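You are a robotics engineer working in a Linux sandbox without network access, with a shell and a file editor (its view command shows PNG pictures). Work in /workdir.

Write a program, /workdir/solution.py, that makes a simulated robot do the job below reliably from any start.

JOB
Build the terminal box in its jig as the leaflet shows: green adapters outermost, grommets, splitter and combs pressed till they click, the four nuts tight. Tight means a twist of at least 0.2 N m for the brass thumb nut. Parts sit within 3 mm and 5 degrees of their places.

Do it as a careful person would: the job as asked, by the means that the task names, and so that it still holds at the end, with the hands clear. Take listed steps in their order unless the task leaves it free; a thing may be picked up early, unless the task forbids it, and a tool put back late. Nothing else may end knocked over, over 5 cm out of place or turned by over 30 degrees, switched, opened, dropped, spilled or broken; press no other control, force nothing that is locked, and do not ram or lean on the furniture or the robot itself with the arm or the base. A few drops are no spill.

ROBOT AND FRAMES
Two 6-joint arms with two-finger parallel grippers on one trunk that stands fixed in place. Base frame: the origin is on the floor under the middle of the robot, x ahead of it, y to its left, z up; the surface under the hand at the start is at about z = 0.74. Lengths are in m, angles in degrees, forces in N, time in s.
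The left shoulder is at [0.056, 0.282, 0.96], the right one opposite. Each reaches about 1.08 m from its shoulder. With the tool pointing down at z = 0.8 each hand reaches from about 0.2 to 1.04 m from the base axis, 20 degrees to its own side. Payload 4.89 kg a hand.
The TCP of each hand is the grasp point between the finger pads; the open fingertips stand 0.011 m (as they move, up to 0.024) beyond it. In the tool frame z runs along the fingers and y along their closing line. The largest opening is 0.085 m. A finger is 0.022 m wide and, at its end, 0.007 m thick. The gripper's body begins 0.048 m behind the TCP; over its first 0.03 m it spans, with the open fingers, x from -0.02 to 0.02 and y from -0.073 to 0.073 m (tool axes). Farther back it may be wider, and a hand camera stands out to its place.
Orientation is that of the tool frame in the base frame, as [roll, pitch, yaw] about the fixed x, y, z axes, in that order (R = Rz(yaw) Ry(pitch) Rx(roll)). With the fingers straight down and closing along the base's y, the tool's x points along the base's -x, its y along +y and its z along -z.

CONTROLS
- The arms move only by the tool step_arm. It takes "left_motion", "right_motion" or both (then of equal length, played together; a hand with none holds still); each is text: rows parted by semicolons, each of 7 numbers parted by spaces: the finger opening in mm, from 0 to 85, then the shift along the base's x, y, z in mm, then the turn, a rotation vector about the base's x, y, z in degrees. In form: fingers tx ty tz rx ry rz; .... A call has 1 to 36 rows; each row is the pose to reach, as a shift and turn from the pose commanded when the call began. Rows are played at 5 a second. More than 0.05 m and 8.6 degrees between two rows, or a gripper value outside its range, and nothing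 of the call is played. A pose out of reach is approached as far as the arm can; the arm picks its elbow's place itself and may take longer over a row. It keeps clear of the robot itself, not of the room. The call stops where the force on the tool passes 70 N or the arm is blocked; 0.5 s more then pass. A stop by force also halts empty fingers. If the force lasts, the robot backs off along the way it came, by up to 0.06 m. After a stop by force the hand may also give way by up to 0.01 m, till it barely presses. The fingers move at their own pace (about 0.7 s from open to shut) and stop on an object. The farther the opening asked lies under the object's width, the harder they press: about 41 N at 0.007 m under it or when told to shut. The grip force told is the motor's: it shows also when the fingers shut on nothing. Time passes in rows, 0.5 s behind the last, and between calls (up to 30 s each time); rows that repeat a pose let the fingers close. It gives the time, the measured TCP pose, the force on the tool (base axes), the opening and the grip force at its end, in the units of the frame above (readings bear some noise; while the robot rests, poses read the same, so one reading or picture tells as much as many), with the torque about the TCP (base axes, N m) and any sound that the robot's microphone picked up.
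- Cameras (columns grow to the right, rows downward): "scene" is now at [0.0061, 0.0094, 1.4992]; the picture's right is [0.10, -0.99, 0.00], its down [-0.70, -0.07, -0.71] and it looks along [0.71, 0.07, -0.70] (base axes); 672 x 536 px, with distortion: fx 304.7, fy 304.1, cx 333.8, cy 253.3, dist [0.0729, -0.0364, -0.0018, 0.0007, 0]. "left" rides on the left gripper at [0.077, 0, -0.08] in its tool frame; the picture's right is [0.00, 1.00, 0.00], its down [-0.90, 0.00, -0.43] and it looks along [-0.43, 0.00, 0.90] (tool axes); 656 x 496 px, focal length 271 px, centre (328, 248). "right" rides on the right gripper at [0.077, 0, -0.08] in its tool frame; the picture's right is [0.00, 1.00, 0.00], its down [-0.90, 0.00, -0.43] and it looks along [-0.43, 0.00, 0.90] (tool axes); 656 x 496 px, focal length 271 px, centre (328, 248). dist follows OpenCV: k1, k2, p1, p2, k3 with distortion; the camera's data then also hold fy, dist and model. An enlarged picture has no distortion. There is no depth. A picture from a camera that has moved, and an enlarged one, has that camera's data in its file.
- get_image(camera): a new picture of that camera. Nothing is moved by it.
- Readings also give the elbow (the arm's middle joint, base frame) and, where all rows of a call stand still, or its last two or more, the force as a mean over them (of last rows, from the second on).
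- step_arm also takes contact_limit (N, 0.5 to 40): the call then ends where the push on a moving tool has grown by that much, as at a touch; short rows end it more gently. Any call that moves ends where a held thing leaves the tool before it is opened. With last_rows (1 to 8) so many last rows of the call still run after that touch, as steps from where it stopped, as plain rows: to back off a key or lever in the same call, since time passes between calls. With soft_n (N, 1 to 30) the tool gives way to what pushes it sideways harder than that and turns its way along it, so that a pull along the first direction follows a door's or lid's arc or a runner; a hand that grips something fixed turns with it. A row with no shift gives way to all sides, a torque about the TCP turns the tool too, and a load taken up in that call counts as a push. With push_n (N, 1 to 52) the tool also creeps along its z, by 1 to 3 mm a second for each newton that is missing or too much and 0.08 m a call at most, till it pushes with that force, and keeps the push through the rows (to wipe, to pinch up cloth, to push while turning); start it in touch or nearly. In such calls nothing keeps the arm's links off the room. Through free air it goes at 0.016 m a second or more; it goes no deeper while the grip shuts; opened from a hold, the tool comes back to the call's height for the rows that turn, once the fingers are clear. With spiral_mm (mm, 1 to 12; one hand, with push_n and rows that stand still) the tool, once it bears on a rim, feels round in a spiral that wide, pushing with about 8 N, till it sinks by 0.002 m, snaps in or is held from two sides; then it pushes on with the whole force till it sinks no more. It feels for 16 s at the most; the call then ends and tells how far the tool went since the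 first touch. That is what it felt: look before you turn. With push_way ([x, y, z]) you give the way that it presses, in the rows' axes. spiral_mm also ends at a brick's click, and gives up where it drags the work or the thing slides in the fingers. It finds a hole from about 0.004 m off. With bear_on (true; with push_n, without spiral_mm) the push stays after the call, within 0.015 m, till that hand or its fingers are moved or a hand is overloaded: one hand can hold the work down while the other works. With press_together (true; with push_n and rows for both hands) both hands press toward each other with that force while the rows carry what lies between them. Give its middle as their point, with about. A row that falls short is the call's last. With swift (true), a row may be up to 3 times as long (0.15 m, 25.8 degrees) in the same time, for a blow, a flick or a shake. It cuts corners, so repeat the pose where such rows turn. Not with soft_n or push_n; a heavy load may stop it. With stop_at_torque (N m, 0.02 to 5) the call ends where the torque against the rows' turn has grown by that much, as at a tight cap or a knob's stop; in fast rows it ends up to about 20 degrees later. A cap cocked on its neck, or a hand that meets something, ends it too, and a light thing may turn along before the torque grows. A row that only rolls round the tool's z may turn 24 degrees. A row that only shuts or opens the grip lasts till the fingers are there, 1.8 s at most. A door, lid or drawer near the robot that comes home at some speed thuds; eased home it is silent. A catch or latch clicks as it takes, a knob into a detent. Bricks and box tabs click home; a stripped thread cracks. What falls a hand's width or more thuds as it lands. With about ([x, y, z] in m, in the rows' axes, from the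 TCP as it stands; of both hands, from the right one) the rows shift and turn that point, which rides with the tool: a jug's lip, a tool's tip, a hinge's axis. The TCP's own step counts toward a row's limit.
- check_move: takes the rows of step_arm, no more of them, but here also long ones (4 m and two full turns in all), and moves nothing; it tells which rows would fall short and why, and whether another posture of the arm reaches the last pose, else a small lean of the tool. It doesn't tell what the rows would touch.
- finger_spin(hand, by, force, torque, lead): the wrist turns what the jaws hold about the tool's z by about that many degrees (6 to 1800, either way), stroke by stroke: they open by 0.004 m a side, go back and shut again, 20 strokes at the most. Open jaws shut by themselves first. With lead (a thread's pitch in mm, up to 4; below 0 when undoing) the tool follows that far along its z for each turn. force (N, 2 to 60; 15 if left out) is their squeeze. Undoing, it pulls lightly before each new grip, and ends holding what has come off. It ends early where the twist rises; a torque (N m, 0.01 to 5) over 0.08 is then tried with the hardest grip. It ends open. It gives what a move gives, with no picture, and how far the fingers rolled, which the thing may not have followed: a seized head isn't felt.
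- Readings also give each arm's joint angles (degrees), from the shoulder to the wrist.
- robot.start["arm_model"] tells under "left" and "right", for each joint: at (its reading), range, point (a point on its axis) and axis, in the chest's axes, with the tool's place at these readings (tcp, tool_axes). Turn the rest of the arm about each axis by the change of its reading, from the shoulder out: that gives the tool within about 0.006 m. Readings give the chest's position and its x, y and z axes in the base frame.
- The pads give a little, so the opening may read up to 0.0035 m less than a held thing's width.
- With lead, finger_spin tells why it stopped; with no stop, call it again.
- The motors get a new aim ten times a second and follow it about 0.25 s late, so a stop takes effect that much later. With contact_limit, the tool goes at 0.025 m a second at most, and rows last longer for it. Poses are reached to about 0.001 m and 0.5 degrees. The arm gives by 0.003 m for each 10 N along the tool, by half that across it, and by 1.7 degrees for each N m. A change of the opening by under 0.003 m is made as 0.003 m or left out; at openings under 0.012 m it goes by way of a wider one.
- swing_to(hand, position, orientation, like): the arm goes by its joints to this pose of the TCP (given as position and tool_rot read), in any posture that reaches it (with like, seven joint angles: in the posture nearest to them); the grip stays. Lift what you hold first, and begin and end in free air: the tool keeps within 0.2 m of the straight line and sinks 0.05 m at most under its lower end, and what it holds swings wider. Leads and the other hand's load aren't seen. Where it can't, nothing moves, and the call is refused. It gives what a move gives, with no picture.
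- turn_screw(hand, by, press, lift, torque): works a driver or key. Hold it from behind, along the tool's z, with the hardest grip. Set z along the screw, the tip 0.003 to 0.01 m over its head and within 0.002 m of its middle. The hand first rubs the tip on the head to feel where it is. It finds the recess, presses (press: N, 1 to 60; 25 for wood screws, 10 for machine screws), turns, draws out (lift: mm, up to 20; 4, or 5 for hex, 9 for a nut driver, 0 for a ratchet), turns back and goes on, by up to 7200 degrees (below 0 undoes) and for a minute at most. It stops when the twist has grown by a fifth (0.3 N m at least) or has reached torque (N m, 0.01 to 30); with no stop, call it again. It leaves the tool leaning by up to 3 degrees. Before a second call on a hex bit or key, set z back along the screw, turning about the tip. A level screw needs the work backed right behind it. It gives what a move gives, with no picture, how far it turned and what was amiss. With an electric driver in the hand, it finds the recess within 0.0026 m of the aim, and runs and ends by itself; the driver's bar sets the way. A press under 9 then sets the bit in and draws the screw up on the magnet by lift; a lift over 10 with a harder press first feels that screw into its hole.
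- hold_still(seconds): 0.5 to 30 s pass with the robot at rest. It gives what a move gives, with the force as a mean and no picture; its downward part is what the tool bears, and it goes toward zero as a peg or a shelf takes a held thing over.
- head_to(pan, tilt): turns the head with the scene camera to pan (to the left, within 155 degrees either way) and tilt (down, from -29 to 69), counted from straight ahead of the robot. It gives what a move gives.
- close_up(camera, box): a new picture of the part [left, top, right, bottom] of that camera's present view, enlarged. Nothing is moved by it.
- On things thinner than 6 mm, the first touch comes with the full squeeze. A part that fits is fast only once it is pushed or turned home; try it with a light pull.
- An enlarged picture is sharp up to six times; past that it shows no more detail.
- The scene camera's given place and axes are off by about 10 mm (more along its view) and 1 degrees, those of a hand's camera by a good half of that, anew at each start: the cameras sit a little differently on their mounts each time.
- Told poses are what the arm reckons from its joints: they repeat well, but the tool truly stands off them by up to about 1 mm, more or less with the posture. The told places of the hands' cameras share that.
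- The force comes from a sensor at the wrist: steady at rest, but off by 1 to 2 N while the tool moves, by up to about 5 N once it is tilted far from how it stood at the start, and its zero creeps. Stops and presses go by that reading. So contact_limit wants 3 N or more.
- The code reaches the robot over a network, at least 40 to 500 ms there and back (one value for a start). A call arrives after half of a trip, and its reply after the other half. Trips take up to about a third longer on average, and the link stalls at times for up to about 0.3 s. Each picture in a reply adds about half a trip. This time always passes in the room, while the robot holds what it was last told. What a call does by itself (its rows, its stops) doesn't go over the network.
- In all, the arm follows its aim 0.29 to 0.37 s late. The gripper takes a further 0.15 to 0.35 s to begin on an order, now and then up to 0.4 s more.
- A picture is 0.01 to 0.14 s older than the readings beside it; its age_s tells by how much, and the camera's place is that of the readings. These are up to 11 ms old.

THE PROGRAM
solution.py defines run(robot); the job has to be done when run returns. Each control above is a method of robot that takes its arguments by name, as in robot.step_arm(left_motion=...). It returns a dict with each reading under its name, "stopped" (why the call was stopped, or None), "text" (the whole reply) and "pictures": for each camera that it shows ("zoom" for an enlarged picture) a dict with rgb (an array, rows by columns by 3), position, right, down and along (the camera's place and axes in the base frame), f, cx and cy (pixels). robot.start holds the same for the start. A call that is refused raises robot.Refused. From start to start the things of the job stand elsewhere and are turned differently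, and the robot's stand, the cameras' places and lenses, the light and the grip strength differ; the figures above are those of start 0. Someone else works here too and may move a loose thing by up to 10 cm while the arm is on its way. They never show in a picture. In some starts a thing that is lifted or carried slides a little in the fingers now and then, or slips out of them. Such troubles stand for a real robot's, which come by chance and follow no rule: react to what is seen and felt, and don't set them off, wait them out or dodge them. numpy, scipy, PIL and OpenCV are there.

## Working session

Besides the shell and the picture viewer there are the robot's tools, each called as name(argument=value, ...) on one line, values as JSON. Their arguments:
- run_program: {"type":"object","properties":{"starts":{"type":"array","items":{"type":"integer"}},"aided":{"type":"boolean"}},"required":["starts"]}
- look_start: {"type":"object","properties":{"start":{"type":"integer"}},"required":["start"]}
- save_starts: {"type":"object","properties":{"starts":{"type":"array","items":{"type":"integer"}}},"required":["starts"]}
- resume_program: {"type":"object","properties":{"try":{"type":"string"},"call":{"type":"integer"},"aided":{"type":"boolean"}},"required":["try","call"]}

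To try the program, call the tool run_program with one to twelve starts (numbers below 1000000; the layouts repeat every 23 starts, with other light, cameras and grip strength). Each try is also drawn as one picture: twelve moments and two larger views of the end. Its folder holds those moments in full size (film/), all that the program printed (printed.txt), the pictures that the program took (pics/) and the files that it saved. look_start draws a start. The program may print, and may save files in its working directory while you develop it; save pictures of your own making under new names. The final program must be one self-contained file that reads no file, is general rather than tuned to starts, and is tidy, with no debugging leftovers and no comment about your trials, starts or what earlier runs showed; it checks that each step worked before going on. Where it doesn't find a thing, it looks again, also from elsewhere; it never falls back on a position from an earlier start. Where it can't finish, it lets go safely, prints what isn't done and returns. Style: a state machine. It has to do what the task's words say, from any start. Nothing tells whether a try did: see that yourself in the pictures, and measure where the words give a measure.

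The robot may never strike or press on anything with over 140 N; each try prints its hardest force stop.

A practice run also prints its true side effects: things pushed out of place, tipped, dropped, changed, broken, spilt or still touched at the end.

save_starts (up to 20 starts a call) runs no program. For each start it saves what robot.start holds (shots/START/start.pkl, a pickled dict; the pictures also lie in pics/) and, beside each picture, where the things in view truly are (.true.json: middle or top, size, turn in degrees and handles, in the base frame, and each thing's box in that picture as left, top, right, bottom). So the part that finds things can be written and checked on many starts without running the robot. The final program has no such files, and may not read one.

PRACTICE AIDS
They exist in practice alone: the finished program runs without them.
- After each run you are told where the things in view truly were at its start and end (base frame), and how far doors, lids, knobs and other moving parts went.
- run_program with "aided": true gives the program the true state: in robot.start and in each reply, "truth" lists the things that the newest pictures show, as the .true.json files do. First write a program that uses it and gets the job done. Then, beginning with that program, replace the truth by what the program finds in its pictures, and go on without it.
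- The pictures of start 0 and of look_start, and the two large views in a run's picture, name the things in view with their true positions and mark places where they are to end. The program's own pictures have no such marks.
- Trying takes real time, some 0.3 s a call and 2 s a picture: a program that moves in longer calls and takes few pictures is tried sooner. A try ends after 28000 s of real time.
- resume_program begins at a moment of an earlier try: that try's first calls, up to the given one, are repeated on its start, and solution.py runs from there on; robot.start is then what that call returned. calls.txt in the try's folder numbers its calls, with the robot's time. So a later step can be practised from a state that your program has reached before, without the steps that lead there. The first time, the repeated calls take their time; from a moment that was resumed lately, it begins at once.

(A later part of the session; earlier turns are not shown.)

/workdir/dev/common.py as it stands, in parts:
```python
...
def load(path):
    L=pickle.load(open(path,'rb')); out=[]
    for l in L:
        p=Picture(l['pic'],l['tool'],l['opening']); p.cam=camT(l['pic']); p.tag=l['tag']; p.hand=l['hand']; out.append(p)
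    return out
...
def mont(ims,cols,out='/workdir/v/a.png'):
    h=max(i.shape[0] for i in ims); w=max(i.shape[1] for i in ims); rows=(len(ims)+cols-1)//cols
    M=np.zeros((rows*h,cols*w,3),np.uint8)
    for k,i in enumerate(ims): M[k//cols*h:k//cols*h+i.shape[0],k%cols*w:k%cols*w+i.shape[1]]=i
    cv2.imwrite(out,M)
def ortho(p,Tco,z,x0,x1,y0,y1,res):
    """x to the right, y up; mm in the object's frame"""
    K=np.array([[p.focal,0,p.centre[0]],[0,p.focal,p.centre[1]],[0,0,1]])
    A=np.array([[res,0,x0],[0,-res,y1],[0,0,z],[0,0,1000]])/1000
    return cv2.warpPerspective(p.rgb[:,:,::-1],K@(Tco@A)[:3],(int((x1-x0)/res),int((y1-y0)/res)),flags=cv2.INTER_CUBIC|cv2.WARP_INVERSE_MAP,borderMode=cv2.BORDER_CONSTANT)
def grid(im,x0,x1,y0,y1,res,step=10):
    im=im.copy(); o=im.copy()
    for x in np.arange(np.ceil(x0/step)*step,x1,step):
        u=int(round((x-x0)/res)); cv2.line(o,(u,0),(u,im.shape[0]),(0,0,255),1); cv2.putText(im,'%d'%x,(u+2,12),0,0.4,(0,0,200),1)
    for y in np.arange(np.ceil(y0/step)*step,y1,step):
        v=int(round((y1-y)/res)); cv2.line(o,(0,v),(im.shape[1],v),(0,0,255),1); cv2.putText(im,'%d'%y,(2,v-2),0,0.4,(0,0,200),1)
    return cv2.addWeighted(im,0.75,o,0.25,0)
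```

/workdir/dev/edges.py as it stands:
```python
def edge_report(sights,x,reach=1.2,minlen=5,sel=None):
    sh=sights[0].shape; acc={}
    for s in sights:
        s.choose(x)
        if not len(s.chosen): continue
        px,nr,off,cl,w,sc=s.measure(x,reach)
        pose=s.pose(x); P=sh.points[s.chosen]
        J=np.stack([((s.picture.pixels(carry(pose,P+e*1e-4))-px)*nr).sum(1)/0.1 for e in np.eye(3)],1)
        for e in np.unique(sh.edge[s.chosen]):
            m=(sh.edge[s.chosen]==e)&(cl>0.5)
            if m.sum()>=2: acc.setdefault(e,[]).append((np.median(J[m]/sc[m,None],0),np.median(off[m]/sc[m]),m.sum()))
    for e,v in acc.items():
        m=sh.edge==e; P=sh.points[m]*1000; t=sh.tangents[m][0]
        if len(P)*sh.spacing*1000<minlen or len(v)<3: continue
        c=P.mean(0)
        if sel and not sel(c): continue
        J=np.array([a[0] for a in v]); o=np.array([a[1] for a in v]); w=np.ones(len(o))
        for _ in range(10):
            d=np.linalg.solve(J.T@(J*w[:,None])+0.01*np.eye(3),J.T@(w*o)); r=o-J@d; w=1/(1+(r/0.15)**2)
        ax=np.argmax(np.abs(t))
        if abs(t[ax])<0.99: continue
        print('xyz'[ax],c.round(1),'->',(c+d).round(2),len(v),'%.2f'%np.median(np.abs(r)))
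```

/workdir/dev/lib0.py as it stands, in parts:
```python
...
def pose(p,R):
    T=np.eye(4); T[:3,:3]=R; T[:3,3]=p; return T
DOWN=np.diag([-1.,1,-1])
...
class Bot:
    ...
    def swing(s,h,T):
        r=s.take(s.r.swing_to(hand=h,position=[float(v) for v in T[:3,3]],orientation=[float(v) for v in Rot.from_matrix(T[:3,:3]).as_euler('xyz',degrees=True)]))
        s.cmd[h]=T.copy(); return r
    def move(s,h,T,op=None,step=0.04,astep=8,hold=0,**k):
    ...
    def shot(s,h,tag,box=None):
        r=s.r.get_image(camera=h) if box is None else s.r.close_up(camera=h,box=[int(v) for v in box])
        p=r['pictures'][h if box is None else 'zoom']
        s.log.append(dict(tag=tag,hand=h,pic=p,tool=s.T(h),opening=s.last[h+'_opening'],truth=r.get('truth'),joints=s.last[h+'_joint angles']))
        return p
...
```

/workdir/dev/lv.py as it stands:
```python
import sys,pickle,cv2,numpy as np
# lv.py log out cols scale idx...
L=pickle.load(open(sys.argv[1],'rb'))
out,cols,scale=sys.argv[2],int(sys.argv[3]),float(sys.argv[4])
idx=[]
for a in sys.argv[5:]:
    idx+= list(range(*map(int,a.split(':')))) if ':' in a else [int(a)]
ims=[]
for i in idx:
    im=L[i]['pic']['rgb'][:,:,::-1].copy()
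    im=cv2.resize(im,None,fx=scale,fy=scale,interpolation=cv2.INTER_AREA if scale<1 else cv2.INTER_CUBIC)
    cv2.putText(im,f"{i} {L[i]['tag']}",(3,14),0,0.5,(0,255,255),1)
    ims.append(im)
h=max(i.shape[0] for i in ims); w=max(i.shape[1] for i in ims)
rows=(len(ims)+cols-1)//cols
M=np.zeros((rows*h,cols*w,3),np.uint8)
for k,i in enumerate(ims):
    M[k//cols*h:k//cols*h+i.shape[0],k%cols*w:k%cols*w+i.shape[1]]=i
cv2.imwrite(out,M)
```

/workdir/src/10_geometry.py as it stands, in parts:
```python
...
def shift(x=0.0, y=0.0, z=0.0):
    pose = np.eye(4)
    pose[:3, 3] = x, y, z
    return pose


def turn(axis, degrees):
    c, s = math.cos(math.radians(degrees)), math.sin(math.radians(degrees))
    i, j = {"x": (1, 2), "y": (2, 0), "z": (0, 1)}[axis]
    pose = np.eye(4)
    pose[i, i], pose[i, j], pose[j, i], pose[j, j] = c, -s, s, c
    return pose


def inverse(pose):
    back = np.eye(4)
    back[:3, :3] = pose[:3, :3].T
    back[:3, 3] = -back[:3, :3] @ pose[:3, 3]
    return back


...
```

View /workdir/v/a.png

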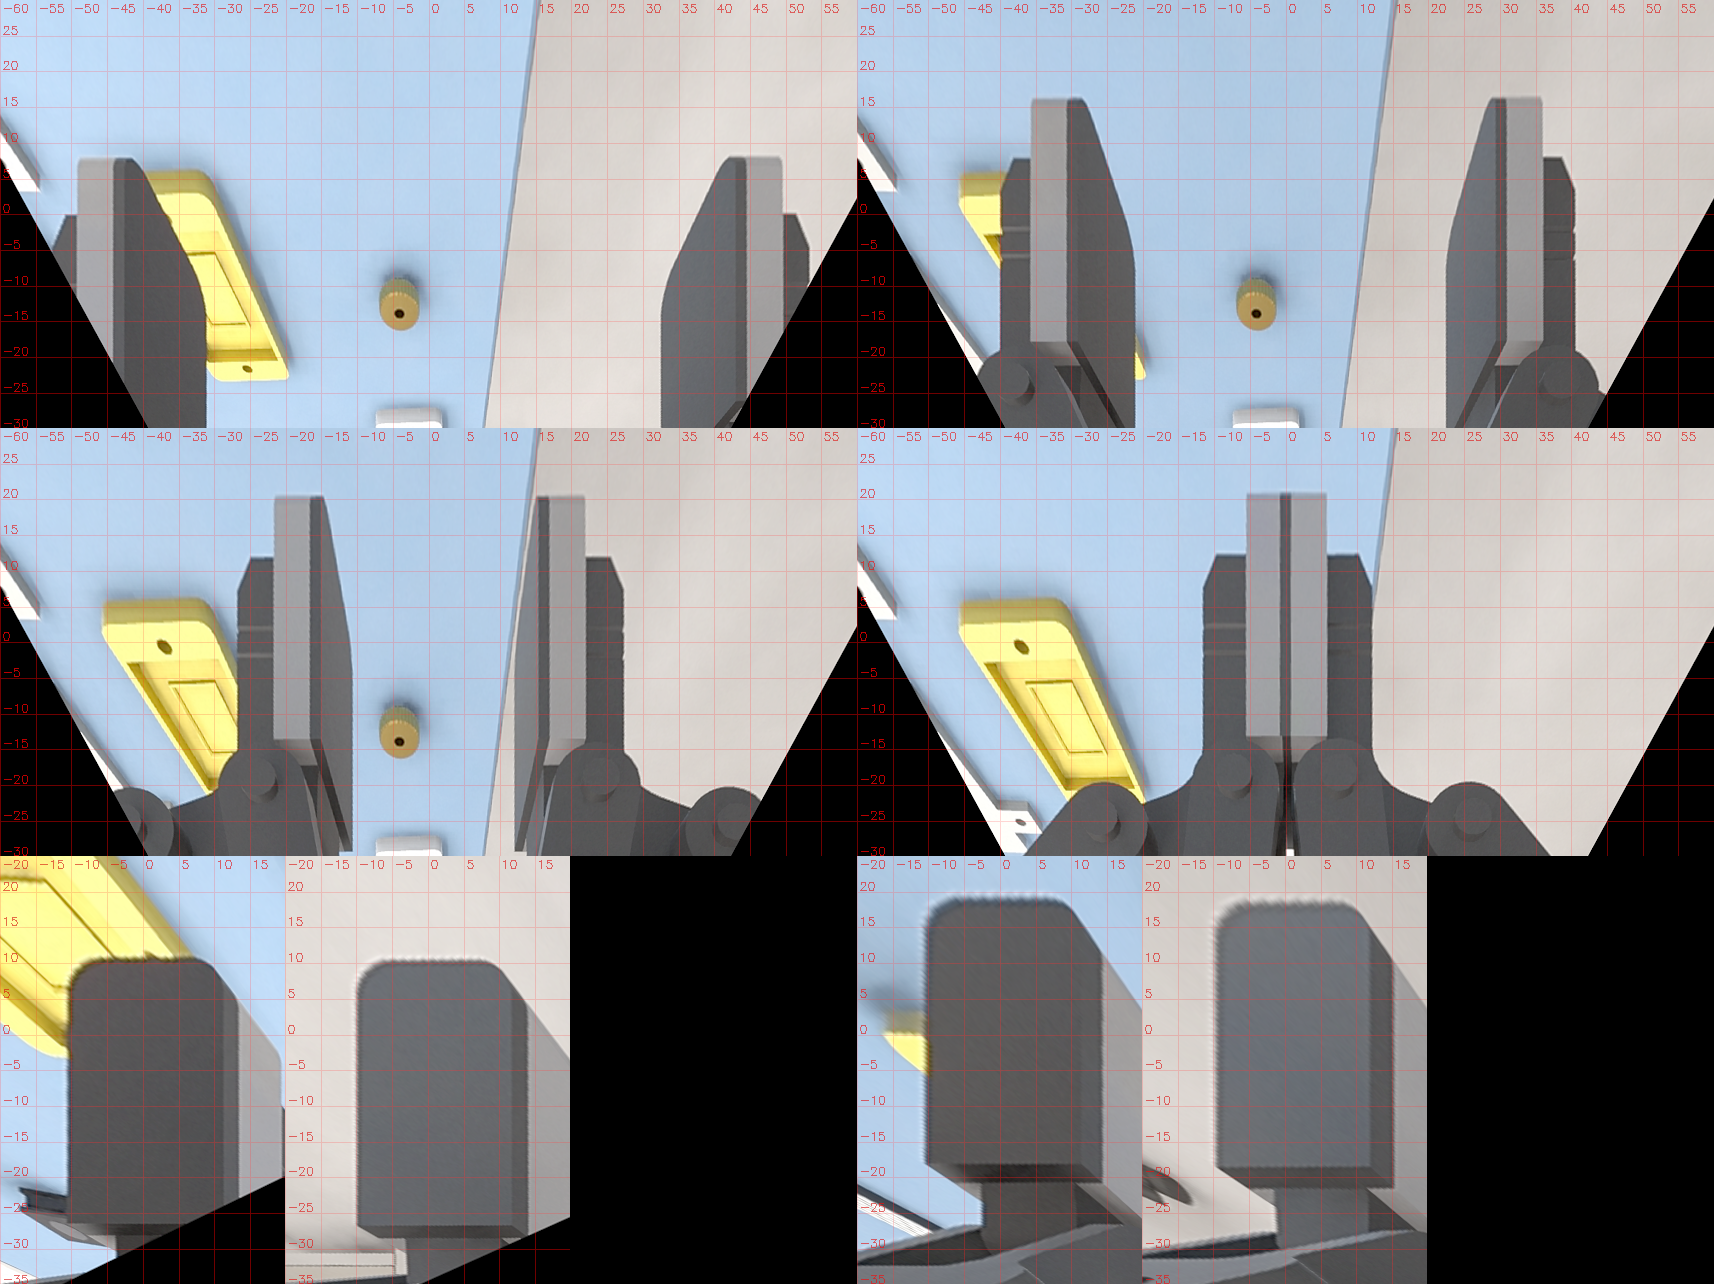

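```bash
cd /workdir; df -h . | tail -1
cat > dev/side.py <<'EOF'
exec(open('/workdir/dev/common.py').read())
A=load('runs/004_start0/log.pkl');B=load('runs/005_start0/log.pkl')
TL=shift(.62,.15,.95)@np.diag([-1.,1,-1,1])
G=np.array([[1,0,0,0],[0,0,1,0],[0,1,0,0],[0,0,0,1.]])
ims=[grid(ortho(B[53],inverse(B[53].cam)@TL@G,0,-130,130,-200,40,0.4),-130,130,-200,40,0.4,20)]
F=np.array([[0,0,1,0],[1,0,0,0],[0,1,0,0],[0,0,0,1.]])
TL=shift(.62,.15,.95)@turn('z',90)@np.diag([-1.,1,-1,1])
ims.append(grid(ortho(B[47],inverse(B[47].cam)@TL@F,-10,-90,90,-110,40,0.25),-90,90,-110,40,0.25,10))
P=pickle.load(open('dev/hposes.pkl','rb')); Z=[p for k,p in enumerate(A) if k%5]
# faces: rack seen from -x (plane x=60), cradle inner far wall (plane y=44.3), notch wall x=-95
def face(H,c,box,res,j): return grid(ortho(Z[j],P[j]@H,c,*box,res),*box,res,5)
for j in range(32):
    e=inverse(P[j])[:3,3]*1000
    if j%4==0: print(j,e)
ims2=[face(F,60,(-30,30,0,35),0.12,j) for j in (16,18)]+[face(G,44.3,(-50,10,0,35),0.12,j) for j in (2,)]
mont(ims,2); mont(ims2,3,'v/b.png')
cv2.imwrite('v/a.png',np.vstack([cv2.resize(cv2.imread('v/a.png'),(1500,625)),cv2.imread('v/b.png')[:,:1500]]))
EOF
python3 dev/side.py
```

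```text
/dev/vda        252G  1.6G   80G   2% /
0 [ -22.125 -109.699  267.409]
4 [ -22.633 -199.536  196.768]
8 [-120.168  -50.943  268.071]
12 [ 77.477 -55.023 267.799]
16 [-192.113    6.441  230.957]
20 [ 93.421   2.256 268.623]
24 [-99.991  86.129 268.276]
28 [ 38.386 101.671 268.225]
```

View /workdir/v/a.png

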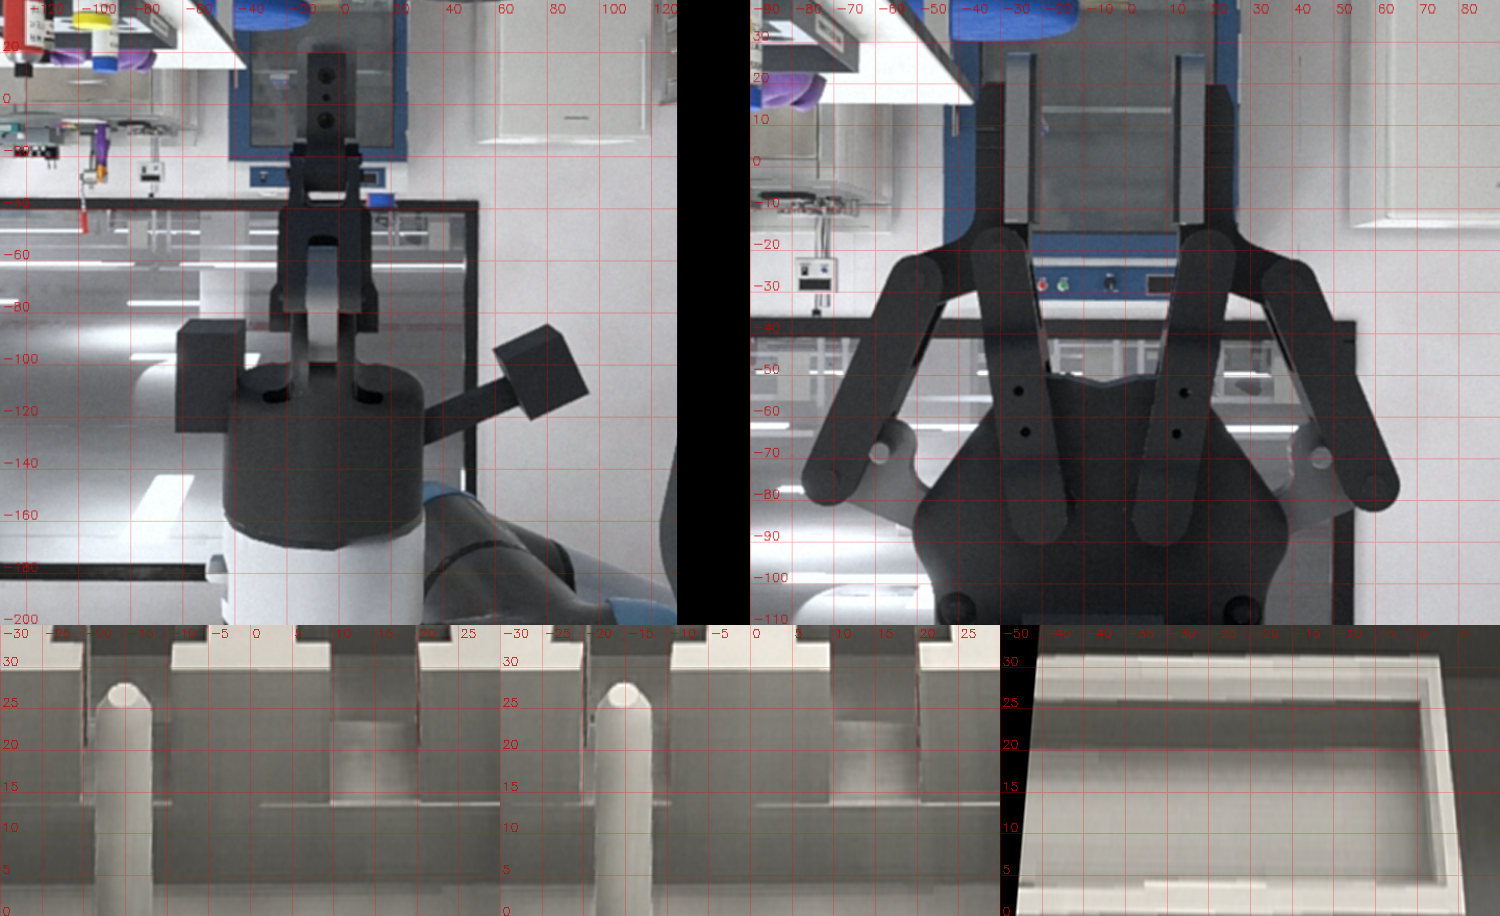

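```bash
cd /workdir
cat > dev/hooks.py <<'EOF'


# ---- development hooks (not part of the final program) ----
import pickle as _pickle
import traceback as _tb


class _Spy:
    def __init__(self, robot):
        self._r, self.start, self.Refused, self.log, self.n = robot, robot.start, robot.Refused, [], 0
        self.last = robot.start

    def __getattr__(self, name):
        def call(**k):
            r = getattr(self._r, name)(**k)
            self.n += 1
            if "left_position" in r:
                self.last = r
            e = dict(n=self.n, call=name, args=k, reply={a: b for a, b in r.items() if a != "pictures"},
                     where=[f.name for f in _tb.extract_stack()[:-1]][-5:],
                     state={a: b for a, b in self.last.items() if a.startswith(("left_", "right_"))})
            for c, p in (r.get("pictures") or {}).items():
                e["pic"] = {a: b for a, b in p.items() if a != "rgb"}
            self.log.append(e)
            return r
        return call


_run = run
_print = print
_spy = None
_notes = []


def note(*a):
    _print("[%d]" % (_spy.n if _spy else 0), *[np.round(v, 2) if isinstance(v, (float, np.ndarray)) else v for v in a])


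def run(robot):
    global _spy
    np.set_printoptions(suppress=True, linewidth=200, precision=2)
    _spy = _Spy(robot)
    try:
        _run(_spy)
    finally:
        _pickle.dump(dict(log=_spy.log, notes=_notes, truth=robot.start.get("truth")), open("log.pkl", "wb"))
EOF
cat > dev/survey3.py <<'EOF'
def run(robot):
    b=Bot(robot)
    b.swing('left',pose([0.777,0.42,1.16],DOWN))
    b.swing('right',pose([0.777,-0.06,1.16],DOWN))
    b.move('right',b.cmd['right'],hold=1)
    b.shot('left','survey'); b.shot('right','survey')
    b.shot('right','survey',[330,40,656,300])
EOF
cat dev/lib0.py dev/survey3.py dev/hooks.py > solution.py
```

```text
(no output)
```

run_program(starts=[0,1,2,3,4,5,6,7,8,9,10,11], aided=true)

```text
start 0: the program ran to its end; ended at 8 s after 6 calls; force stops 0; side effects: none; picture: runs/006_start0/film.png
truly, at the start (base frame, m): green duplex adapter middle [0.622, -0.053, 0.753], turned -102.0 degrees; blue duplex adapter middle [0.741, -0.071, 0.753], turned -1.0 degrees; blue duplex adapter middle [0.634, 0.019, 0.753], turned 71.0 degrees; green duplex adapter middle [0.766, -0.193, 0.753], turned 116.0 degrees; drying capsule middle [0.72, -0.117, 0.759], turned 113.0 degrees; white splice cassette middle [0.696, 0.504, 0.746], turned -89.0 degrees; yellow splice cassette middle [0.758, 0.355, 0.746], turned -88.0 degrees; cassette lid middle [0.958, 0.044, 0.744], turned -56.0 degrees; rim gasket middle [0.967, -0.24, 0.744], turned -130.0 degrees; housing cover middle [0.91, 0.355, 0.753], turned -93.0 degrees; cable grommet middle [0.959, 0.19, 0.749], turned -77.0 degrees; cable grommet middle [0.865, 0.552, 0.749], turned -167.0 degrees; mini splitter middle [0.631, 0.101, 0.746], turned -160.0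 degrees; splice comb middle [0.792, 0.58, 0.744], turned 161.0 degrees; splice comb middle [0.721, 0.603, 0.744], turned -157.0 degrees; brass thumb nut middle [0.666, 0.167, 0.747], turned -22.0 degrees
truly, at the end (base frame, m): green duplex adapter middle [0.622, -0.053, 0.753], turned -102.0 degrees; blue duplex adapter middle [0.741, -0.071, 0.753], turned -1.0 degrees; blue duplex adapter middle [0.634, 0.019, 0.753], turned 71.0 degrees; green duplex adapter middle [0.766, -0.193, 0.753], turned 116.0 degrees; drying capsule middle [0.72, -0.117, 0.759], turned 113.0 degrees; white splice cassette middle [0.696, 0.504, 0.746], turned -89.0 degrees; yellow splice cassette middle [0.758, 0.355, 0.746], turned -88.0 degrees; cassette lid middle [0.958, 0.044, 0.744], turned -56.0 degrees; rim gasket middle [0.967, -0.24, 0.744], turned -130.0 degrees; housing cover middle [0.91, 0.355, 0.753], turned -93.0 degrees; cable grommet middle [0.959, 0.19, 0.749], turned -77.0 degrees; cable grommet middle [0.865, 0.552, 0.749], turned -167.0 degrees; mini splitter middle [0.631, 0.101, 0.746], turned -160.0 degrees; splice comb middle [0.792, 0.58, 0.744], turned 161.0 degrees; splice comb middle [0.721, 0.603, 0.744], turned -157.0 degrees; brass thumb nut middle [0.666, 0.167, 0.747], turned -22.0 degrees

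start 1: the program ran to its end; ended at 7 s after 6 calls; force stops 0; side effects: none; picture: runs/006_start1/film.png
truly, at the start (base frame, m): green duplex adapter middle [0.604, 0.186, 0.753], turned 25.0 degrees; blue duplex adapter middle [0.724, -0.265, 0.753], turned -118.0 degrees; blue duplex adapter middle [0.656, -0.381, 0.753], turned 110.0 degrees; green duplex adapter middle [0.973, -0.306, 0.753], turned -143.0 degrees; drying capsule middle [0.624, -0.061, 0.759], turned -134.0 degrees; white splice cassette middle [0.831, 0.539, 0.746], turned 2.0 degrees; yellow splice cassette middle [0.736, 0.324, 0.746], turned -89.0 degrees; cassette lid middle [0.957, 0.014, 0.744], turned 130.0 degrees; rim gasket middle [0.873, -0.162, 0.744], turned -12.0 degrees; housing cover middle [0.875, 0.347, 0.753], turned -89.0 degrees; cable grommet middle [0.64, -0.007, 0.749], turned 69.0 degrees; cable grommet middle [0.649, 0.393, 0.749], turned -162.0 degrees; mini splitter middle [0.634, 0.057, 0.746], turned 19.0 degrees; splice comb middle [0.622, 0.302, 0.744], turned 104.0 degrees; splice comb middle [0.695, 0.509, 0.744], turned 88.0 degrees; brass thumb nut middle [0.6, 0.457, 0.747], turned 154.0 degrees
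truly, at the end (base frame, m): green duplex adapter middle [0.604, 0.186, 0.753], turned 25.0 degrees; blue duplex adapter middle [0.724, -0.265, 0.753], turned -118.0 degrees; blue duplex adapter middle [0.656, -0.381, 0.753], turned 110.0 degrees; green duplex adapter middle [0.973, -0.306, 0.753], turned -143.0 degrees; drying capsule middle [0.624, -0.061, 0.759], turned -134.0 degrees; white splice cassette middle [0.831, 0.539, 0.746], turned 2.0 degrees; yellow splice cassette middle [0.736, 0.324, 0.746], turned -89.0 degrees; cassette lid middle [0.957, 0.014, 0.744], turned 130.0 degrees; rim gasket middle [0.873, -0.162, 0.744], turned -12.0 degrees; housing cover middle [0.875, 0.347, 0.753], turned -89.0 degrees; cable grommet middle [0.64, -0.007, 0.749], turned 69.0 degrees; cable grommet middle [0.649, 0.393, 0.749], turned -162.0 degrees; mini splitter middle [0.634, 0.057, 0.746], turned 19.0 degrees; splice comb middle [0.622, 0.302, 0.744], turned 104.0 degrees; splice comb middle [0.695, 0.509, 0.744], turned 88.0 degrees; brass thumb nut middle [0.6, 0.457, 0.747], turned 154.0 degrees

start 2: the program ran to its end; ended at 7 s after 6 calls; force stops 0; side effects: none; picture: runs/006_start2/film.png
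truly, at the start (base frame, m): green duplex adapter middle [0.68, -0.125, 0.753], turned 84.0 degrees; blue duplex adapter middle [0.65, 0.072, 0.753], turned 59.0 degrees; blue duplex adapter middle [0.771, -0.235, 0.753], turned -142.0 degrees; green duplex adapter middle [0.84, -0.326, 0.753], turned 69.0 degrees; drying capsule middle [0.745, -0.169, 0.759], turned -104.0 degrees; white splice cassette middle [0.693, 0.618, 0.746], turned 158.0 degrees; yellow splice cassette middle [0.759, 0.333, 0.746], turned -89.0 degrees; cassette lid middle [0.964, 0.21, 0.744], turned -96.0 degrees; rim gasket middle [0.925, -0.138, 0.744], turned 90.0 degrees; housing cover middle [0.899, 0.436, 0.753], turned -92.0 degrees; cable grommet middle [0.712, 0.437, 0.749], turned -154.0 degrees; cable grommet middle [0.682, 0.343, 0.749], turned 62.0 degrees; mini splitter middle [0.756, -0.059, 0.746], turned -98.0 degrees; splice comb middle [0.696, 0.502, 0.744], turned -88.0 degrees; splice comb middle [0.827, 0.609, 0.744], turned 172.0 degrees; brass thumb nut middle [0.648, 0.528, 0.747], turned -133.0 degrees
truly, at the end (base frame, m): green duplex adapter middle [0.68, -0.125, 0.753], turned 84.0 degrees; blue duplex adapter middle [0.65, 0.072, 0.753], turned 59.0 degrees; blue duplex adapter middle [0.771, -0.235, 0.753], turned -142.0 degrees; green duplex adapter middle [0.84, -0.326, 0.753], turned 69.0 degrees; drying capsule middle [0.745, -0.169, 0.759], turned -104.0 degrees; white splice cassette middle [0.693, 0.618, 0.746], turned 158.0 degrees; yellow splice cassette middle [0.759, 0.333, 0.746], turned -89.0 degrees; cassette lid middle [0.964, 0.21, 0.744], turned -96.0 degrees; rim gasket middle [0.925, -0.138, 0.744], turned 90.0 degrees; housing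 cover middle [0.899, 0.436, 0.753], turned -92.0 degrees; cable grommet middle [0.712, 0.437, 0.749], turned -154.0 degrees; cable grommet middle [0.682, 0.343, 0.749], turned 62.0 degrees; mini splitter middle [0.756, -0.059, 0.746], turned -98.0 degrees; splice comb middle [0.696, 0.502, 0.744], turned -88.0 degrees; splice comb middle [0.827, 0.609, 0.744], turned 172.0 degrees; brass thumb nut middle [0.648, 0.528, 0.747], turned -133.0 degrees

start 3: the program ran to its end; ended at 8 s after 6 calls; force stops 0; side effects: none; picture: runs/006_start3/film.png
truly, at the start (base frame, m): green duplex adapter middle [0.98, 0.037, 0.753], turned -154.0 degrees; blue duplex adapter middle [0.71, -0.118, 0.753], turned -83.0 degrees; blue duplex adapter middle [0.761, -0.165, 0.753], turned -55.0 degrees; green duplex adapter middle [0.644, -0.009, 0.753], turned 144.0 degrees; drying capsule middle [0.732, -0.018, 0.759], turned -94.0 degrees; white splice cassette middle [0.735, 0.525, 0.746], turned -90.0 degrees; yellow splice cassette middle [0.668, 0.374, 0.746], turned 180.0 degrees; cassette lid middle [0.968, 0.186, 0.744], turned -107.0 degrees; rim gasket middle [0.889, -0.132, 0.744], turned -90.0 degrees; housing cover middle [0.882, 0.499, 0.753], turned -86.0 degrees; cable grommet middle [0.953, 0.334, 0.749], turned 27.0 degrees; cable grommet middle [0.754, 0.347, 0.749], turned 86.0 degrees; mini splitter middle [0.701, -0.068, 0.746], turned 5.0 degrees; splice comb middle [0.739, 0.656, 0.744], turned -16.0 degrees; splice comb middle [0.634, 0.53, 0.744], turned -96.0 degrees; brass thumb nut middle [0.628, 0.078, 0.747], turned 24.0 degrees
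truly, at the end (base frame, m): green duplex adapter middle [0.98, 0.037, 0.753], turned -154.0 degrees; blue duplex adapter middle [0.71, -0.118, 0.753], turned -83.0 degrees; blue duplex adapter middle [0.761, -0.165, 0.753], turned -55.0 degrees; green duplex adapter middle [0.644, -0.009, 0.753], turned 144.0 degrees; drying capsule middle [0.732, -0.018, 0.759], turned -94.0 degrees; white splice cassette middle [0.735, 0.525, 0.746], turned -90.0 degrees; yellow splice cassette middle [0.668, 0.374, 0.746], turned 180.0 degrees; cassette lid middle [0.968, 0.186, 0.744], turned -107.0 degrees; rim gasket middle [0.889, -0.132, 0.744], turned -90.0 degrees; housing cover middle [0.882, 0.499, 0.753], turned -86.0 degrees; cable grommet middle [0.953, 0.334, 0.749], turned 27.0 degrees; cable grommet middle [0.754, 0.347, 0.749], turned 86.0 degrees; mini splitter middle [0.701, -0.068, 0.746], turned 5.0 degrees; splice comb middle [0.739, 0.656, 0.744], turned -16.0 degrees; splice comb middle [0.634, 0.53, 0.744], turned -96.0 degrees; brass thumb nut middle [0.628, 0.078, 0.747], turned 24.0 degrees

start 4: the program ran to its end; ended at 6 s after 6 calls; force stops 0; side effects: none; picture: runs/006_start4/film.png
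truly, at the start (base frame, m): green duplex adapter middle [0.8, -0.271, 0.753], turned 80.0 degrees; blue duplex adapter middle [0.632, -0.136, 0.753], turned -178.0 degrees; blue duplex adapter middle [0.648, -0.046, 0.753], turned 104.0 degrees; green duplex adapter middle [0.797, -0.176, 0.753], turned -111.0 degrees; drying capsule middle [0.691, -0.166, 0.759], turned -116.0 degrees; white splice cassette middle [0.68, 0.597, 0.746], turned 59.0 degrees; yellow splice cassette middle [0.759, 0.327, 0.746], turned -75.0 degrees; cassette lid middle [0.954, 0.123, 0.744], turned 73.0 degrees; rim gasket middle [0.954, -0.231, 0.744], turned 138.0 degrees; housing cover middle [0.902, 0.528, 0.753], turned -83.0 degrees; cable grommet middle [0.716, -0.07, 0.749], turned 24.0 degrees; cable grommet middle [0.673, 0.105, 0.749], turned 175.0 degrees; mini splitter middle [0.936, -0.012, 0.746], turned 0.0 degrees; splice comb middle [0.838, 0.368, 0.744], turned 8.0 degrees; splice comb middle [0.638, 0.453, 0.744], turned -123.0 degrees; brass thumb nut middle [0.623, 0.047, 0.747], turned -12.0 degrees
truly, at the end (base frame, m): green duplex adapter middle [0.8, -0.271, 0.753], turned 80.0 degrees; blue duplex adapter middle [0.632, -0.136, 0.753], turned -178.0 degrees; blue duplex adapter middle [0.648, -0.046, 0.753], turned 104.0 degrees; green duplex adapter middle [0.797, -0.176, 0.753], turned -111.0 degrees; drying capsule middle [0.691, -0.166, 0.759], turned -116.0 degrees; white splice cassette middle [0.68, 0.597, 0.746], turned 59.0 degrees; yellow splice cassette middle [0.759, 0.327, 0.746], turned -75.0 degrees; cassette lid middle [0.954, 0.123, 0.744], turned 73.0 degrees; rim gasket middle [0.954, -0.231, 0.744], turned 138.0 degrees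; housing cover middle [0.902, 0.528, 0.753], turned -83.0 degrees; cable grommet middle [0.716, -0.07, 0.749], turned 24.0 degrees; cable grommet middle [0.673, 0.105, 0.749], turned 175.0 degrees; mini splitter middle [0.936, -0.012, 0.746], turned 0.0 degrees; splice comb middle [0.838, 0.368, 0.744], turned 8.0 degrees; splice comb middle [0.638, 0.453, 0.744], turned -123.0 degrees; brass thumb nut middle [0.623, 0.047, 0.747], turned -12.0 degrees

start 5: the program ran to its end; ended at 7 s after 6 calls; force stops 0; side effects: none; picture: runs/006_start5/film.png
truly, at the start (base frame, m): green duplex adapter middle [0.664, 0.116, 0.753], turned -109.0 degrees; blue duplex adapter middle [0.697, -0.201, 0.753], turned -121.0 degrees; blue duplex adapter middle [0.86, -0.356, 0.753], turned -51.0 degrees; green duplex adapter middle [1.003, -0.029, 0.753], turned -16.0 degrees; drying capsule middle [0.804, -0.043, 0.759], turned -148.0 degrees; white splice cassette middle [0.713, 0.322, 0.746], turned -106.0 degrees; yellow splice cassette middle [0.751, 0.507, 0.746], turned 67.0 degrees; cassette lid middle [0.958, 0.151, 0.744], turned -91.0 degrees; rim gasket middle [0.873, -0.191, 0.744], turned -86.0 degrees; housing cover middle [0.951, 0.52, 0.753], turned 154.0 degrees; cable grommet middle [0.636, 0.297, 0.749], turned -131.0 degrees; cable grommet middle [0.919, 0.274, 0.749], turned 150.0 degrees; mini splitter middle [0.68, -0.057, 0.746], turned 174.0 degrees; splice comb middle [0.652, 0.448, 0.744], turned -123.0 degrees; splice comb middle [0.642, 0.557, 0.744], turned -127.0 degrees; brass thumb nut middle [0.665, 0.062, 0.747], turned -85.0 degrees
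truly, at the end (base frame, m): green duplex adapter middle [0.664, 0.116, 0.753], turned -109.0 degrees; blue duplex adapter middle [0.697, -0.201, 0.753], turned -121.0 degrees; blue duplex adapter middle [0.86, -0.356, 0.753], turned -51.0 degrees; green duplex adapter middle [1.003, -0.029, 0.753], turned -16.0 degrees; drying capsule middle [0.804, -0.043, 0.759], turned -148.0 degrees; white splice cassette middle [0.713, 0.322, 0.746], turned -106.0 degrees; yellow splice cassette middle [0.751, 0.507, 0.746], turned 67.0 degrees; cassette lid middle [0.958, 0.151, 0.744], turned -91.0 degrees; rim gasket middle [0.873, -0.191, 0.744], turned -86.0 degrees; housing cover middle [0.951, 0.52, 0.753], turned 154.0 degrees; cable grommet middle [0.636, 0.297, 0.749], turned -131.0 degrees; cable grommet middle [0.919, 0.274, 0.749], turned 150.0 degrees; mini splitter middle [0.68, -0.057, 0.746], turned 174.0 degrees; splice comb middle [0.652, 0.448, 0.744], turned -123.0 degrees; splice comb middle [0.642, 0.557, 0.744], turned -127.0 degrees; brass thumb nut middle [0.665, 0.062, 0.747], turned -85.0 degrees

start 6: the program ran to its end; ended at 6 s after 6 calls; force stops 0; side effects: none; picture: runs/006_start6/film.png
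truly, at the start (base frame, m): green duplex adapter middle [0.638, -0.231, 0.753], turned -59.0 degrees; blue duplex adapter middle [0.982, 0.005, 0.753], turned -75.0 degrees; blue duplex adapter middle [0.663, -0.302, 0.753], turned -64.0 degrees; green duplex adapter middle [0.707, -0.191, 0.753], turned -88.0 degrees; drying capsule middle [0.612, -0.073, 0.759], turned -145.0 degrees; white splice cassette middle [0.713, 0.462, 0.746], turned -100.0 degrees; yellow splice cassette middle [0.728, 0.308, 0.746], turned -86.0 degrees; cassette lid middle [0.966, 0.125, 0.744], turned -87.0 degrees; rim gasket middle [0.911, -0.161, 0.744], turned 35.0 degrees; housing cover middle [0.903, 0.354, 0.753], turned -13.0 degrees; cable grommet middle [0.665, 0.067, 0.749], turned 14.0 degrees; cable grommet middle [0.913, 0.538, 0.749], turned -99.0 degrees; mini splitter middle [0.683, -0.086, 0.746], turned -54.0 degrees; splice comb middle [0.622, 0.575, 0.744], turned -28.0 degrees; splice comb middle [0.656, 0.209, 0.744], turned 151.0 degrees; brass thumb nut middle [0.653, 0.365, 0.747], turned 16.0 degrees
truly, at the end (base frame, m): green duplex adapter middle [0.638, -0.231, 0.753], turned -59.0 degrees; blue duplex adapter middle [0.982, 0.005, 0.753], turned -75.0 degrees; blue duplex adapter middle [0.663, -0.302, 0.753], turned -64.0 degrees; green duplex adapter middle [0.707, -0.191, 0.753], turned -88.0 degrees; drying capsule middle [0.612, -0.073, 0.759], turned -145.0 degrees; white splice cassette middle [0.713, 0.462, 0.746], turned -100.0 degrees; yellow splice cassette middle [0.728, 0.308, 0.746], turned -86.0 degrees; cassette lid middle [0.966, 0.125, 0.744], turned -87.0 degrees; rim gasket middle [0.911, -0.161, 0.744], turned 35.0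 degrees; housing cover middle [0.903, 0.354, 0.753], turned -13.0 degrees; cable grommet middle [0.665, 0.067, 0.749], turned 14.0 degrees; cable grommet middle [0.913, 0.538, 0.749], turned -99.0 degrees; mini splitter middle [0.683, -0.086, 0.746], turned -54.0 degrees; splice comb middle [0.622, 0.575, 0.744], turned -28.0 degrees; splice comb middle [0.656, 0.209, 0.744], turned 151.0 degrees; brass thumb nut middle [0.653, 0.365, 0.747], turned 16.0 degrees

start 7: the program ran to its end; ended at 6 s after 6 calls; force stops 0; side effects: none; picture: runs/006_start7/film.png
truly, at the start (base frame, m): green duplex adapter middle [0.95, 0.07, 0.753], turned -161.0 degrees; blue duplex adapter middle [0.804, 0.005, 0.753], turned 62.0 degrees; blue duplex adapter middle [0.812, -0.182, 0.753], turned 147.0 degrees; green duplex adapter middle [0.658, -0.006, 0.753], turned -161.0 degrees; drying capsule middle [0.673, -0.162, 0.759], turned -114.0 degrees; white splice cassette middle [0.694, 0.559, 0.746], turned -94.0 degrees; yellow splice cassette middle [0.787, 0.403, 0.746], turned -82.0 degrees; cassette lid middle [0.947, 0.254, 0.744], turned -101.0 degrees; rim gasket middle [0.937, -0.107, 0.744], turned 85.0 degrees; housing cover middle [0.982, 0.566, 0.753], turned -178.0 degrees; cable grommet middle [0.72, 0.465, 0.749], turned -163.0 degrees; cable grommet middle [0.771, 0.712, 0.749], turned -32.0 degrees; mini splitter middle [0.68, -0.109, 0.746], turned 19.0 degrees; splice comb middle [0.78, 0.599, 0.744], turned 156.0 degrees; splice comb middle [0.689, 0.386, 0.744], turned 93.0 degrees; brass thumb nut middle [0.589, 0.061, 0.747], turned 67.0 degrees
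truly, at the end (base frame, m): green duplex adapter middle [0.95, 0.07, 0.753], turned -161.0 degrees; blue duplex adapter middle [0.804, 0.005, 0.753], turned 62.0 degrees; blue duplex adapter middle [0.812, -0.182, 0.753], turned 147.0 degrees; green duplex adapter middle [0.658, -0.006, 0.753], turned -161.0 degrees; drying capsule middle [0.673, -0.162, 0.759], turned -114.0 degrees; white splice cassette middle [0.694, 0.559, 0.746], turned -94.0 degrees; yellow splice cassette middle [0.787, 0.403, 0.746], turned -82.0 degrees; cassette lid middle [0.947, 0.254, 0.744], turned -101.0 degrees; rim gasket middle [0.937, -0.107, 0.744], turned 85.0 degrees; housing cover middle [0.982, 0.566, 0.753], turned -178.0 degrees; cable grommet middle [0.72, 0.465, 0.749], turned -163.0 degrees; cable grommet middle [0.771, 0.712, 0.749], turned -32.0 degrees; mini splitter middle [0.68, -0.109, 0.746], turned 19.0 degrees; splice comb middle [0.78, 0.599, 0.744], turned 156.0 degrees; splice comb middle [0.689, 0.386, 0.744], turned 93.0 degrees; brass thumb nut middle [0.589, 0.061, 0.747], turned 67.0 degrees

start 8: the program ran to its end; ended at 7 s after 6 calls; force stops 0; side effects: none; picture: runs/006_start8/film.png
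truly, at the start (base frame, m): green duplex adapter middle [0.722, 0.018, 0.753], turned 99.0 degrees; blue duplex adapter middle [0.891, -0.302, 0.753], turned 41.0 degrees; blue duplex adapter middle [0.808, -0.088, 0.753], turned -23.0 degrees; green duplex adapter middle [0.971, 0.193, 0.753], turned -63.0 degrees; drying capsule middle [0.854, -0.001, 0.759], turned -81.0 degrees; white splice cassette middle [0.783, 0.562, 0.746], turned -78.0 degrees; yellow splice cassette middle [0.741, 0.401, 0.746], turned -84.0 degrees; cassette lid middle [1.0, 0.052, 0.744], turned -71.0 degrees; rim gasket middle [1.036, -0.178, 0.744], turned 104.0 degrees; housing cover middle [0.946, 0.54, 0.753], turned 98.0 degrees; cable grommet middle [0.96, 0.376, 0.749], turned 139.0 degrees; cable grommet middle [0.674, 0.34, 0.749], turned 35.0 degrees; mini splitter middle [0.693, 0.273, 0.746], turned 140.0 degrees; splice comb middle [0.831, 0.718, 0.744], turned -44.0 degrees; splice comb middle [0.674, 0.631, 0.744], turned -157.0 degrees; brass thumb nut middle [0.677, 0.15, 0.747], turned -129.0 degrees
truly, at the end (base frame, m): green duplex adapter middle [0.722, 0.018, 0.753], turned 99.0 degrees; blue duplex adapter middle [0.891, -0.302, 0.753], turned 41.0 degrees; blue duplex adapter middle [0.808, -0.088, 0.753], turned -23.0 degrees; green duplex adapter middle [0.971, 0.193, 0.753], turned -63.0 degrees; drying capsule middle [0.854, -0.001, 0.759], turned -81.0 degrees; white splice cassette middle [0.783, 0.562, 0.746], turned -78.0 degrees; yellow splice cassette middle [0.741, 0.401, 0.746], turned -84.0 degrees; cassette lid middle [1.0, 0.052, 0.744], turned -71.0 degrees; rim gasket middle [1.036, -0.178, 0.744], turned 104.0 degrees; housing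 cover middle [0.946, 0.54, 0.753], turned 98.0 degrees; cable grommet middle [0.96, 0.376, 0.749], turned 139.0 degrees; cable grommet middle [0.674, 0.34, 0.749], turned 35.0 degrees; mini splitter middle [0.693, 0.273, 0.746], turned 140.0 degrees; splice comb middle [0.831, 0.718, 0.744], turned -44.0 degrees; splice comb middle [0.674, 0.631, 0.744], turned -157.0 degrees; brass thumb nut middle [0.677, 0.15, 0.747], turned -129.0 degrees

start 9: the program ran to its end; ended at 7 s after 6 calls; force stops 0; side effects: none; picture: runs/006_start9/film.png
truly, at the start (base frame, m): green duplex adapter middle [0.762, -0.212, 0.753], turned -129.0 degrees; blue duplex adapter middle [0.916, 0.059, 0.753], turned 133.0 degrees; blue duplex adapter middle [0.702, 0.035, 0.753], turned 61.0 degrees; green duplex adapter middle [0.638, 0.122, 0.753], turned 179.0 degrees; drying capsule middle [0.828, -0.028, 0.759], turned -82.0 degrees; white splice cassette middle [0.728, 0.671, 0.746], turned -6.0 degrees; yellow splice cassette middle [0.752, 0.49, 0.746], turned 91.0 degrees; cassette lid middle [0.956, 0.188, 0.744], turned -106.0 degrees; rim gasket middle [0.886, -0.197, 0.744], turned 93.0 degrees; housing cover middle [0.942, 0.569, 0.753], turned 35.0 degrees; cable grommet middle [0.97, 0.307, 0.749], turned -124.0 degrees; cable grommet middle [0.63, 0.382, 0.749], turned 59.0 degrees; mini splitter middle [0.648, 0.24, 0.746], turned -108.0 degrees; splice comb middle [0.61, 0.471, 0.744], turned 148.0 degrees; splice comb middle [0.679, 0.601, 0.744], turned 90.0 degrees; brass thumb nut middle [0.695, 0.391, 0.747], turned -161.0 degrees
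truly, at the end (base frame, m): green duplex adapter middle [0.762, -0.212, 0.753], turned -129.0 degrees; blue duplex adapter middle [0.916, 0.059, 0.753], turned 133.0 degrees; blue duplex adapter middle [0.702, 0.035, 0.753], turned 61.0 degrees; green duplex adapter middle [0.638, 0.122, 0.753], turned 179.0 degrees; drying capsule middle [0.828, -0.028, 0.759], turned -82.0 degrees; white splice cassette middle [0.728, 0.671, 0.746], turned -6.0 degrees; yellow splice cassette middle [0.752, 0.49, 0.746], turned 91.0 degrees; cassette lid middle [0.956, 0.188, 0.744], turned -106.0 degrees; rim gasket middle [0.886, -0.197, 0.744], turned 93.0 degrees; housing cover middle [0.942, 0.569, 0.753], turned 35.0 degrees; cable grommet middle [0.97, 0.307, 0.749], turned -124.0 degrees; cable grommet middle [0.63, 0.382, 0.749], turned 59.0 degrees; mini splitter middle [0.648, 0.24, 0.746], turned -108.0 degrees; splice comb middle [0.61, 0.471, 0.744], turned 148.0 degrees; splice comb middle [0.679, 0.601, 0.744], turned 90.0 degrees; brass thumb nut middle [0.695, 0.391, 0.747], turned -161.0 degrees

start 10: the program ran to its end; ended at 8 s after 6 calls; force stops 0; side effects: none; picture: runs/006_start10/film.png
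truly, at the start (base frame, m): green duplex adapter middle [0.676, -0.023, 0.753], turned -78.0 degrees; blue duplex adapter middle [0.797, 0.003, 0.753], turned 161.0 degrees; blue duplex adapter middle [0.71, -0.175, 0.753], turned -13.0 degrees; green duplex adapter middle [0.755, -0.238, 0.753], turned -39.0 degrees; drying capsule middle [0.612, 0.03, 0.759], turned 90.0 degrees; white splice cassette middle [0.762, 0.555, 0.746], turned -47.0 degrees; yellow splice cassette middle [0.662, 0.362, 0.746], turned -108.0 degrees; cassette lid middle [0.962, 0.073, 0.744], turned -77.0 degrees; rim gasket middle [0.895, -0.146, 0.744], turned -86.0 degrees; housing cover middle [0.951, 0.52, 0.753], turned -3.0 degrees; cable grommet middle [0.952, 0.207, 0.749], turned -153.0 degrees; cable grommet middle [0.728, 0.644, 0.749], turned -94.0 degrees; mini splitter middle [0.64, 0.091, 0.746], turned -113.0 degrees; splice comb middle [0.667, 0.453, 0.744], turned 179.0 degrees; splice comb middle [0.766, 0.307, 0.744], turned -145.0 degrees; brass thumb nut middle [0.669, 0.214, 0.747], turned 85.0 degrees
truly, at the end (base frame, m): green duplex adapter middle [0.676, -0.023, 0.753], turned -78.0 degrees; blue duplex adapter middle [0.797, 0.003, 0.753], turned 161.0 degrees; blue duplex adapter middle [0.71, -0.175, 0.753], turned -13.0 degrees; green duplex adapter middle [0.755, -0.238, 0.753], turned -39.0 degrees; drying capsule middle [0.612, 0.03, 0.759], turned 90.0 degrees; white splice cassette middle [0.762, 0.555, 0.746], turned -47.0 degrees; yellow splice cassette middle [0.662, 0.362, 0.746], turned -108.0 degrees; cassette lid middle [0.962, 0.073, 0.744], turned -77.0 degrees; rim gasket middle [0.895, -0.146, 0.744], turned -86.0 degrees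; housing cover middle [0.951, 0.52, 0.753], turned -3.0 degrees; cable grommet middle [0.952, 0.207, 0.749], turned -153.0 degrees; cable grommet middle [0.728, 0.644, 0.749], turned -94.0 degrees; mini splitter middle [0.64, 0.091, 0.746], turned -113.0 degrees; splice comb middle [0.667, 0.453, 0.744], turned 179.0 degrees; splice comb middle [0.766, 0.307, 0.744], turned -145.0 degrees; brass thumb nut middle [0.669, 0.214, 0.747], turned 85.0 degrees

start 11: the program ran to its end; ended at 8 s after 6 calls; force stops 0; side effects: none; picture: runs/006_start11/film.png
truly, at the start (base frame, m): green duplex adapter middle [0.856, -0.254, 0.753], turned -68.0 degrees; blue duplex adapter middle [0.656, 0.038, 0.753], turned 91.0 degrees; blue duplex adapter middle [0.812, 0.048, 0.753], turned -103.0 degrees; green duplex adapter middle [0.875, -0.124, 0.753], turned -166.0 degrees; drying capsule middle [0.783, -0.112, 0.759], turned 133.0 degrees; white splice cassette middle [0.734, 0.717, 0.746], turned 19.0 degrees; yellow splice cassette middle [0.787, 0.489, 0.746], turned -92.0 degrees; cassette lid middle [1.041, 0.19, 0.744], turned 112.0 degrees; rim gasket middle [0.977, -0.028, 0.744], turned -89.0 degrees; housing cover middle [0.972, 0.545, 0.753], turned -1.0 degrees; cable grommet middle [0.671, 0.49, 0.749], turned 56.0 degrees; cable grommet middle [0.836, 0.395, 0.749], turned 104.0 degrees; mini splitter middle [0.736, -0.053, 0.746], turned -24.0 degrees; splice comb middle [0.753, 0.635, 0.744], turned -25.0 degrees; splice comb middle [0.691, 0.412, 0.744], turned 105.0 degrees; brass thumb nut middle [0.709, 0.339, 0.747], turned -29.0 degrees
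truly, at the end (base frame, m): green duplex adapter middle [0.856, -0.254, 0.753], turned -68.0 degrees; blue duplex adapter middle [0.656, 0.038, 0.753], turned 91.0 degrees; blue duplex adapter middle [0.812, 0.048, 0.753], turned -103.0 degrees; green duplex adapter middle [0.875, -0.124, 0.753], turned -166.0 degrees; drying capsule middle [0.783, -0.112, 0.759], turned 133.0 degrees; white splice cassette middle [0.734, 0.717, 0.746], turned 19.0 degrees; yellow splice cassette middle [0.787, 0.489, 0.746], turned -92.0 degrees; cassette lid middle [1.041, 0.19, 0.744], turned 112.0 degrees; rim gasket middle [0.977, -0.028, 0.744], turned -89.0 degrees; housing cover middle [0.972, 0.545, 0.753], turned -1.0 degrees; cable grommet middle [0.671, 0.49, 0.749], turned 56.0 degrees; cable grommet middle [0.836, 0.395, 0.749], turned 104.0 degrees; mini splitter middle [0.736, -0.053, 0.746], turned -24.0 degrees; splice comb middle [0.753, 0.635, 0.744], turned -25.0 degrees; splice comb middle [0.691, 0.412, 0.744], turned 105.0 degrees; brass thumb nut middle [0.709, 0.339, 0.747], turned -29.0 degrees
```

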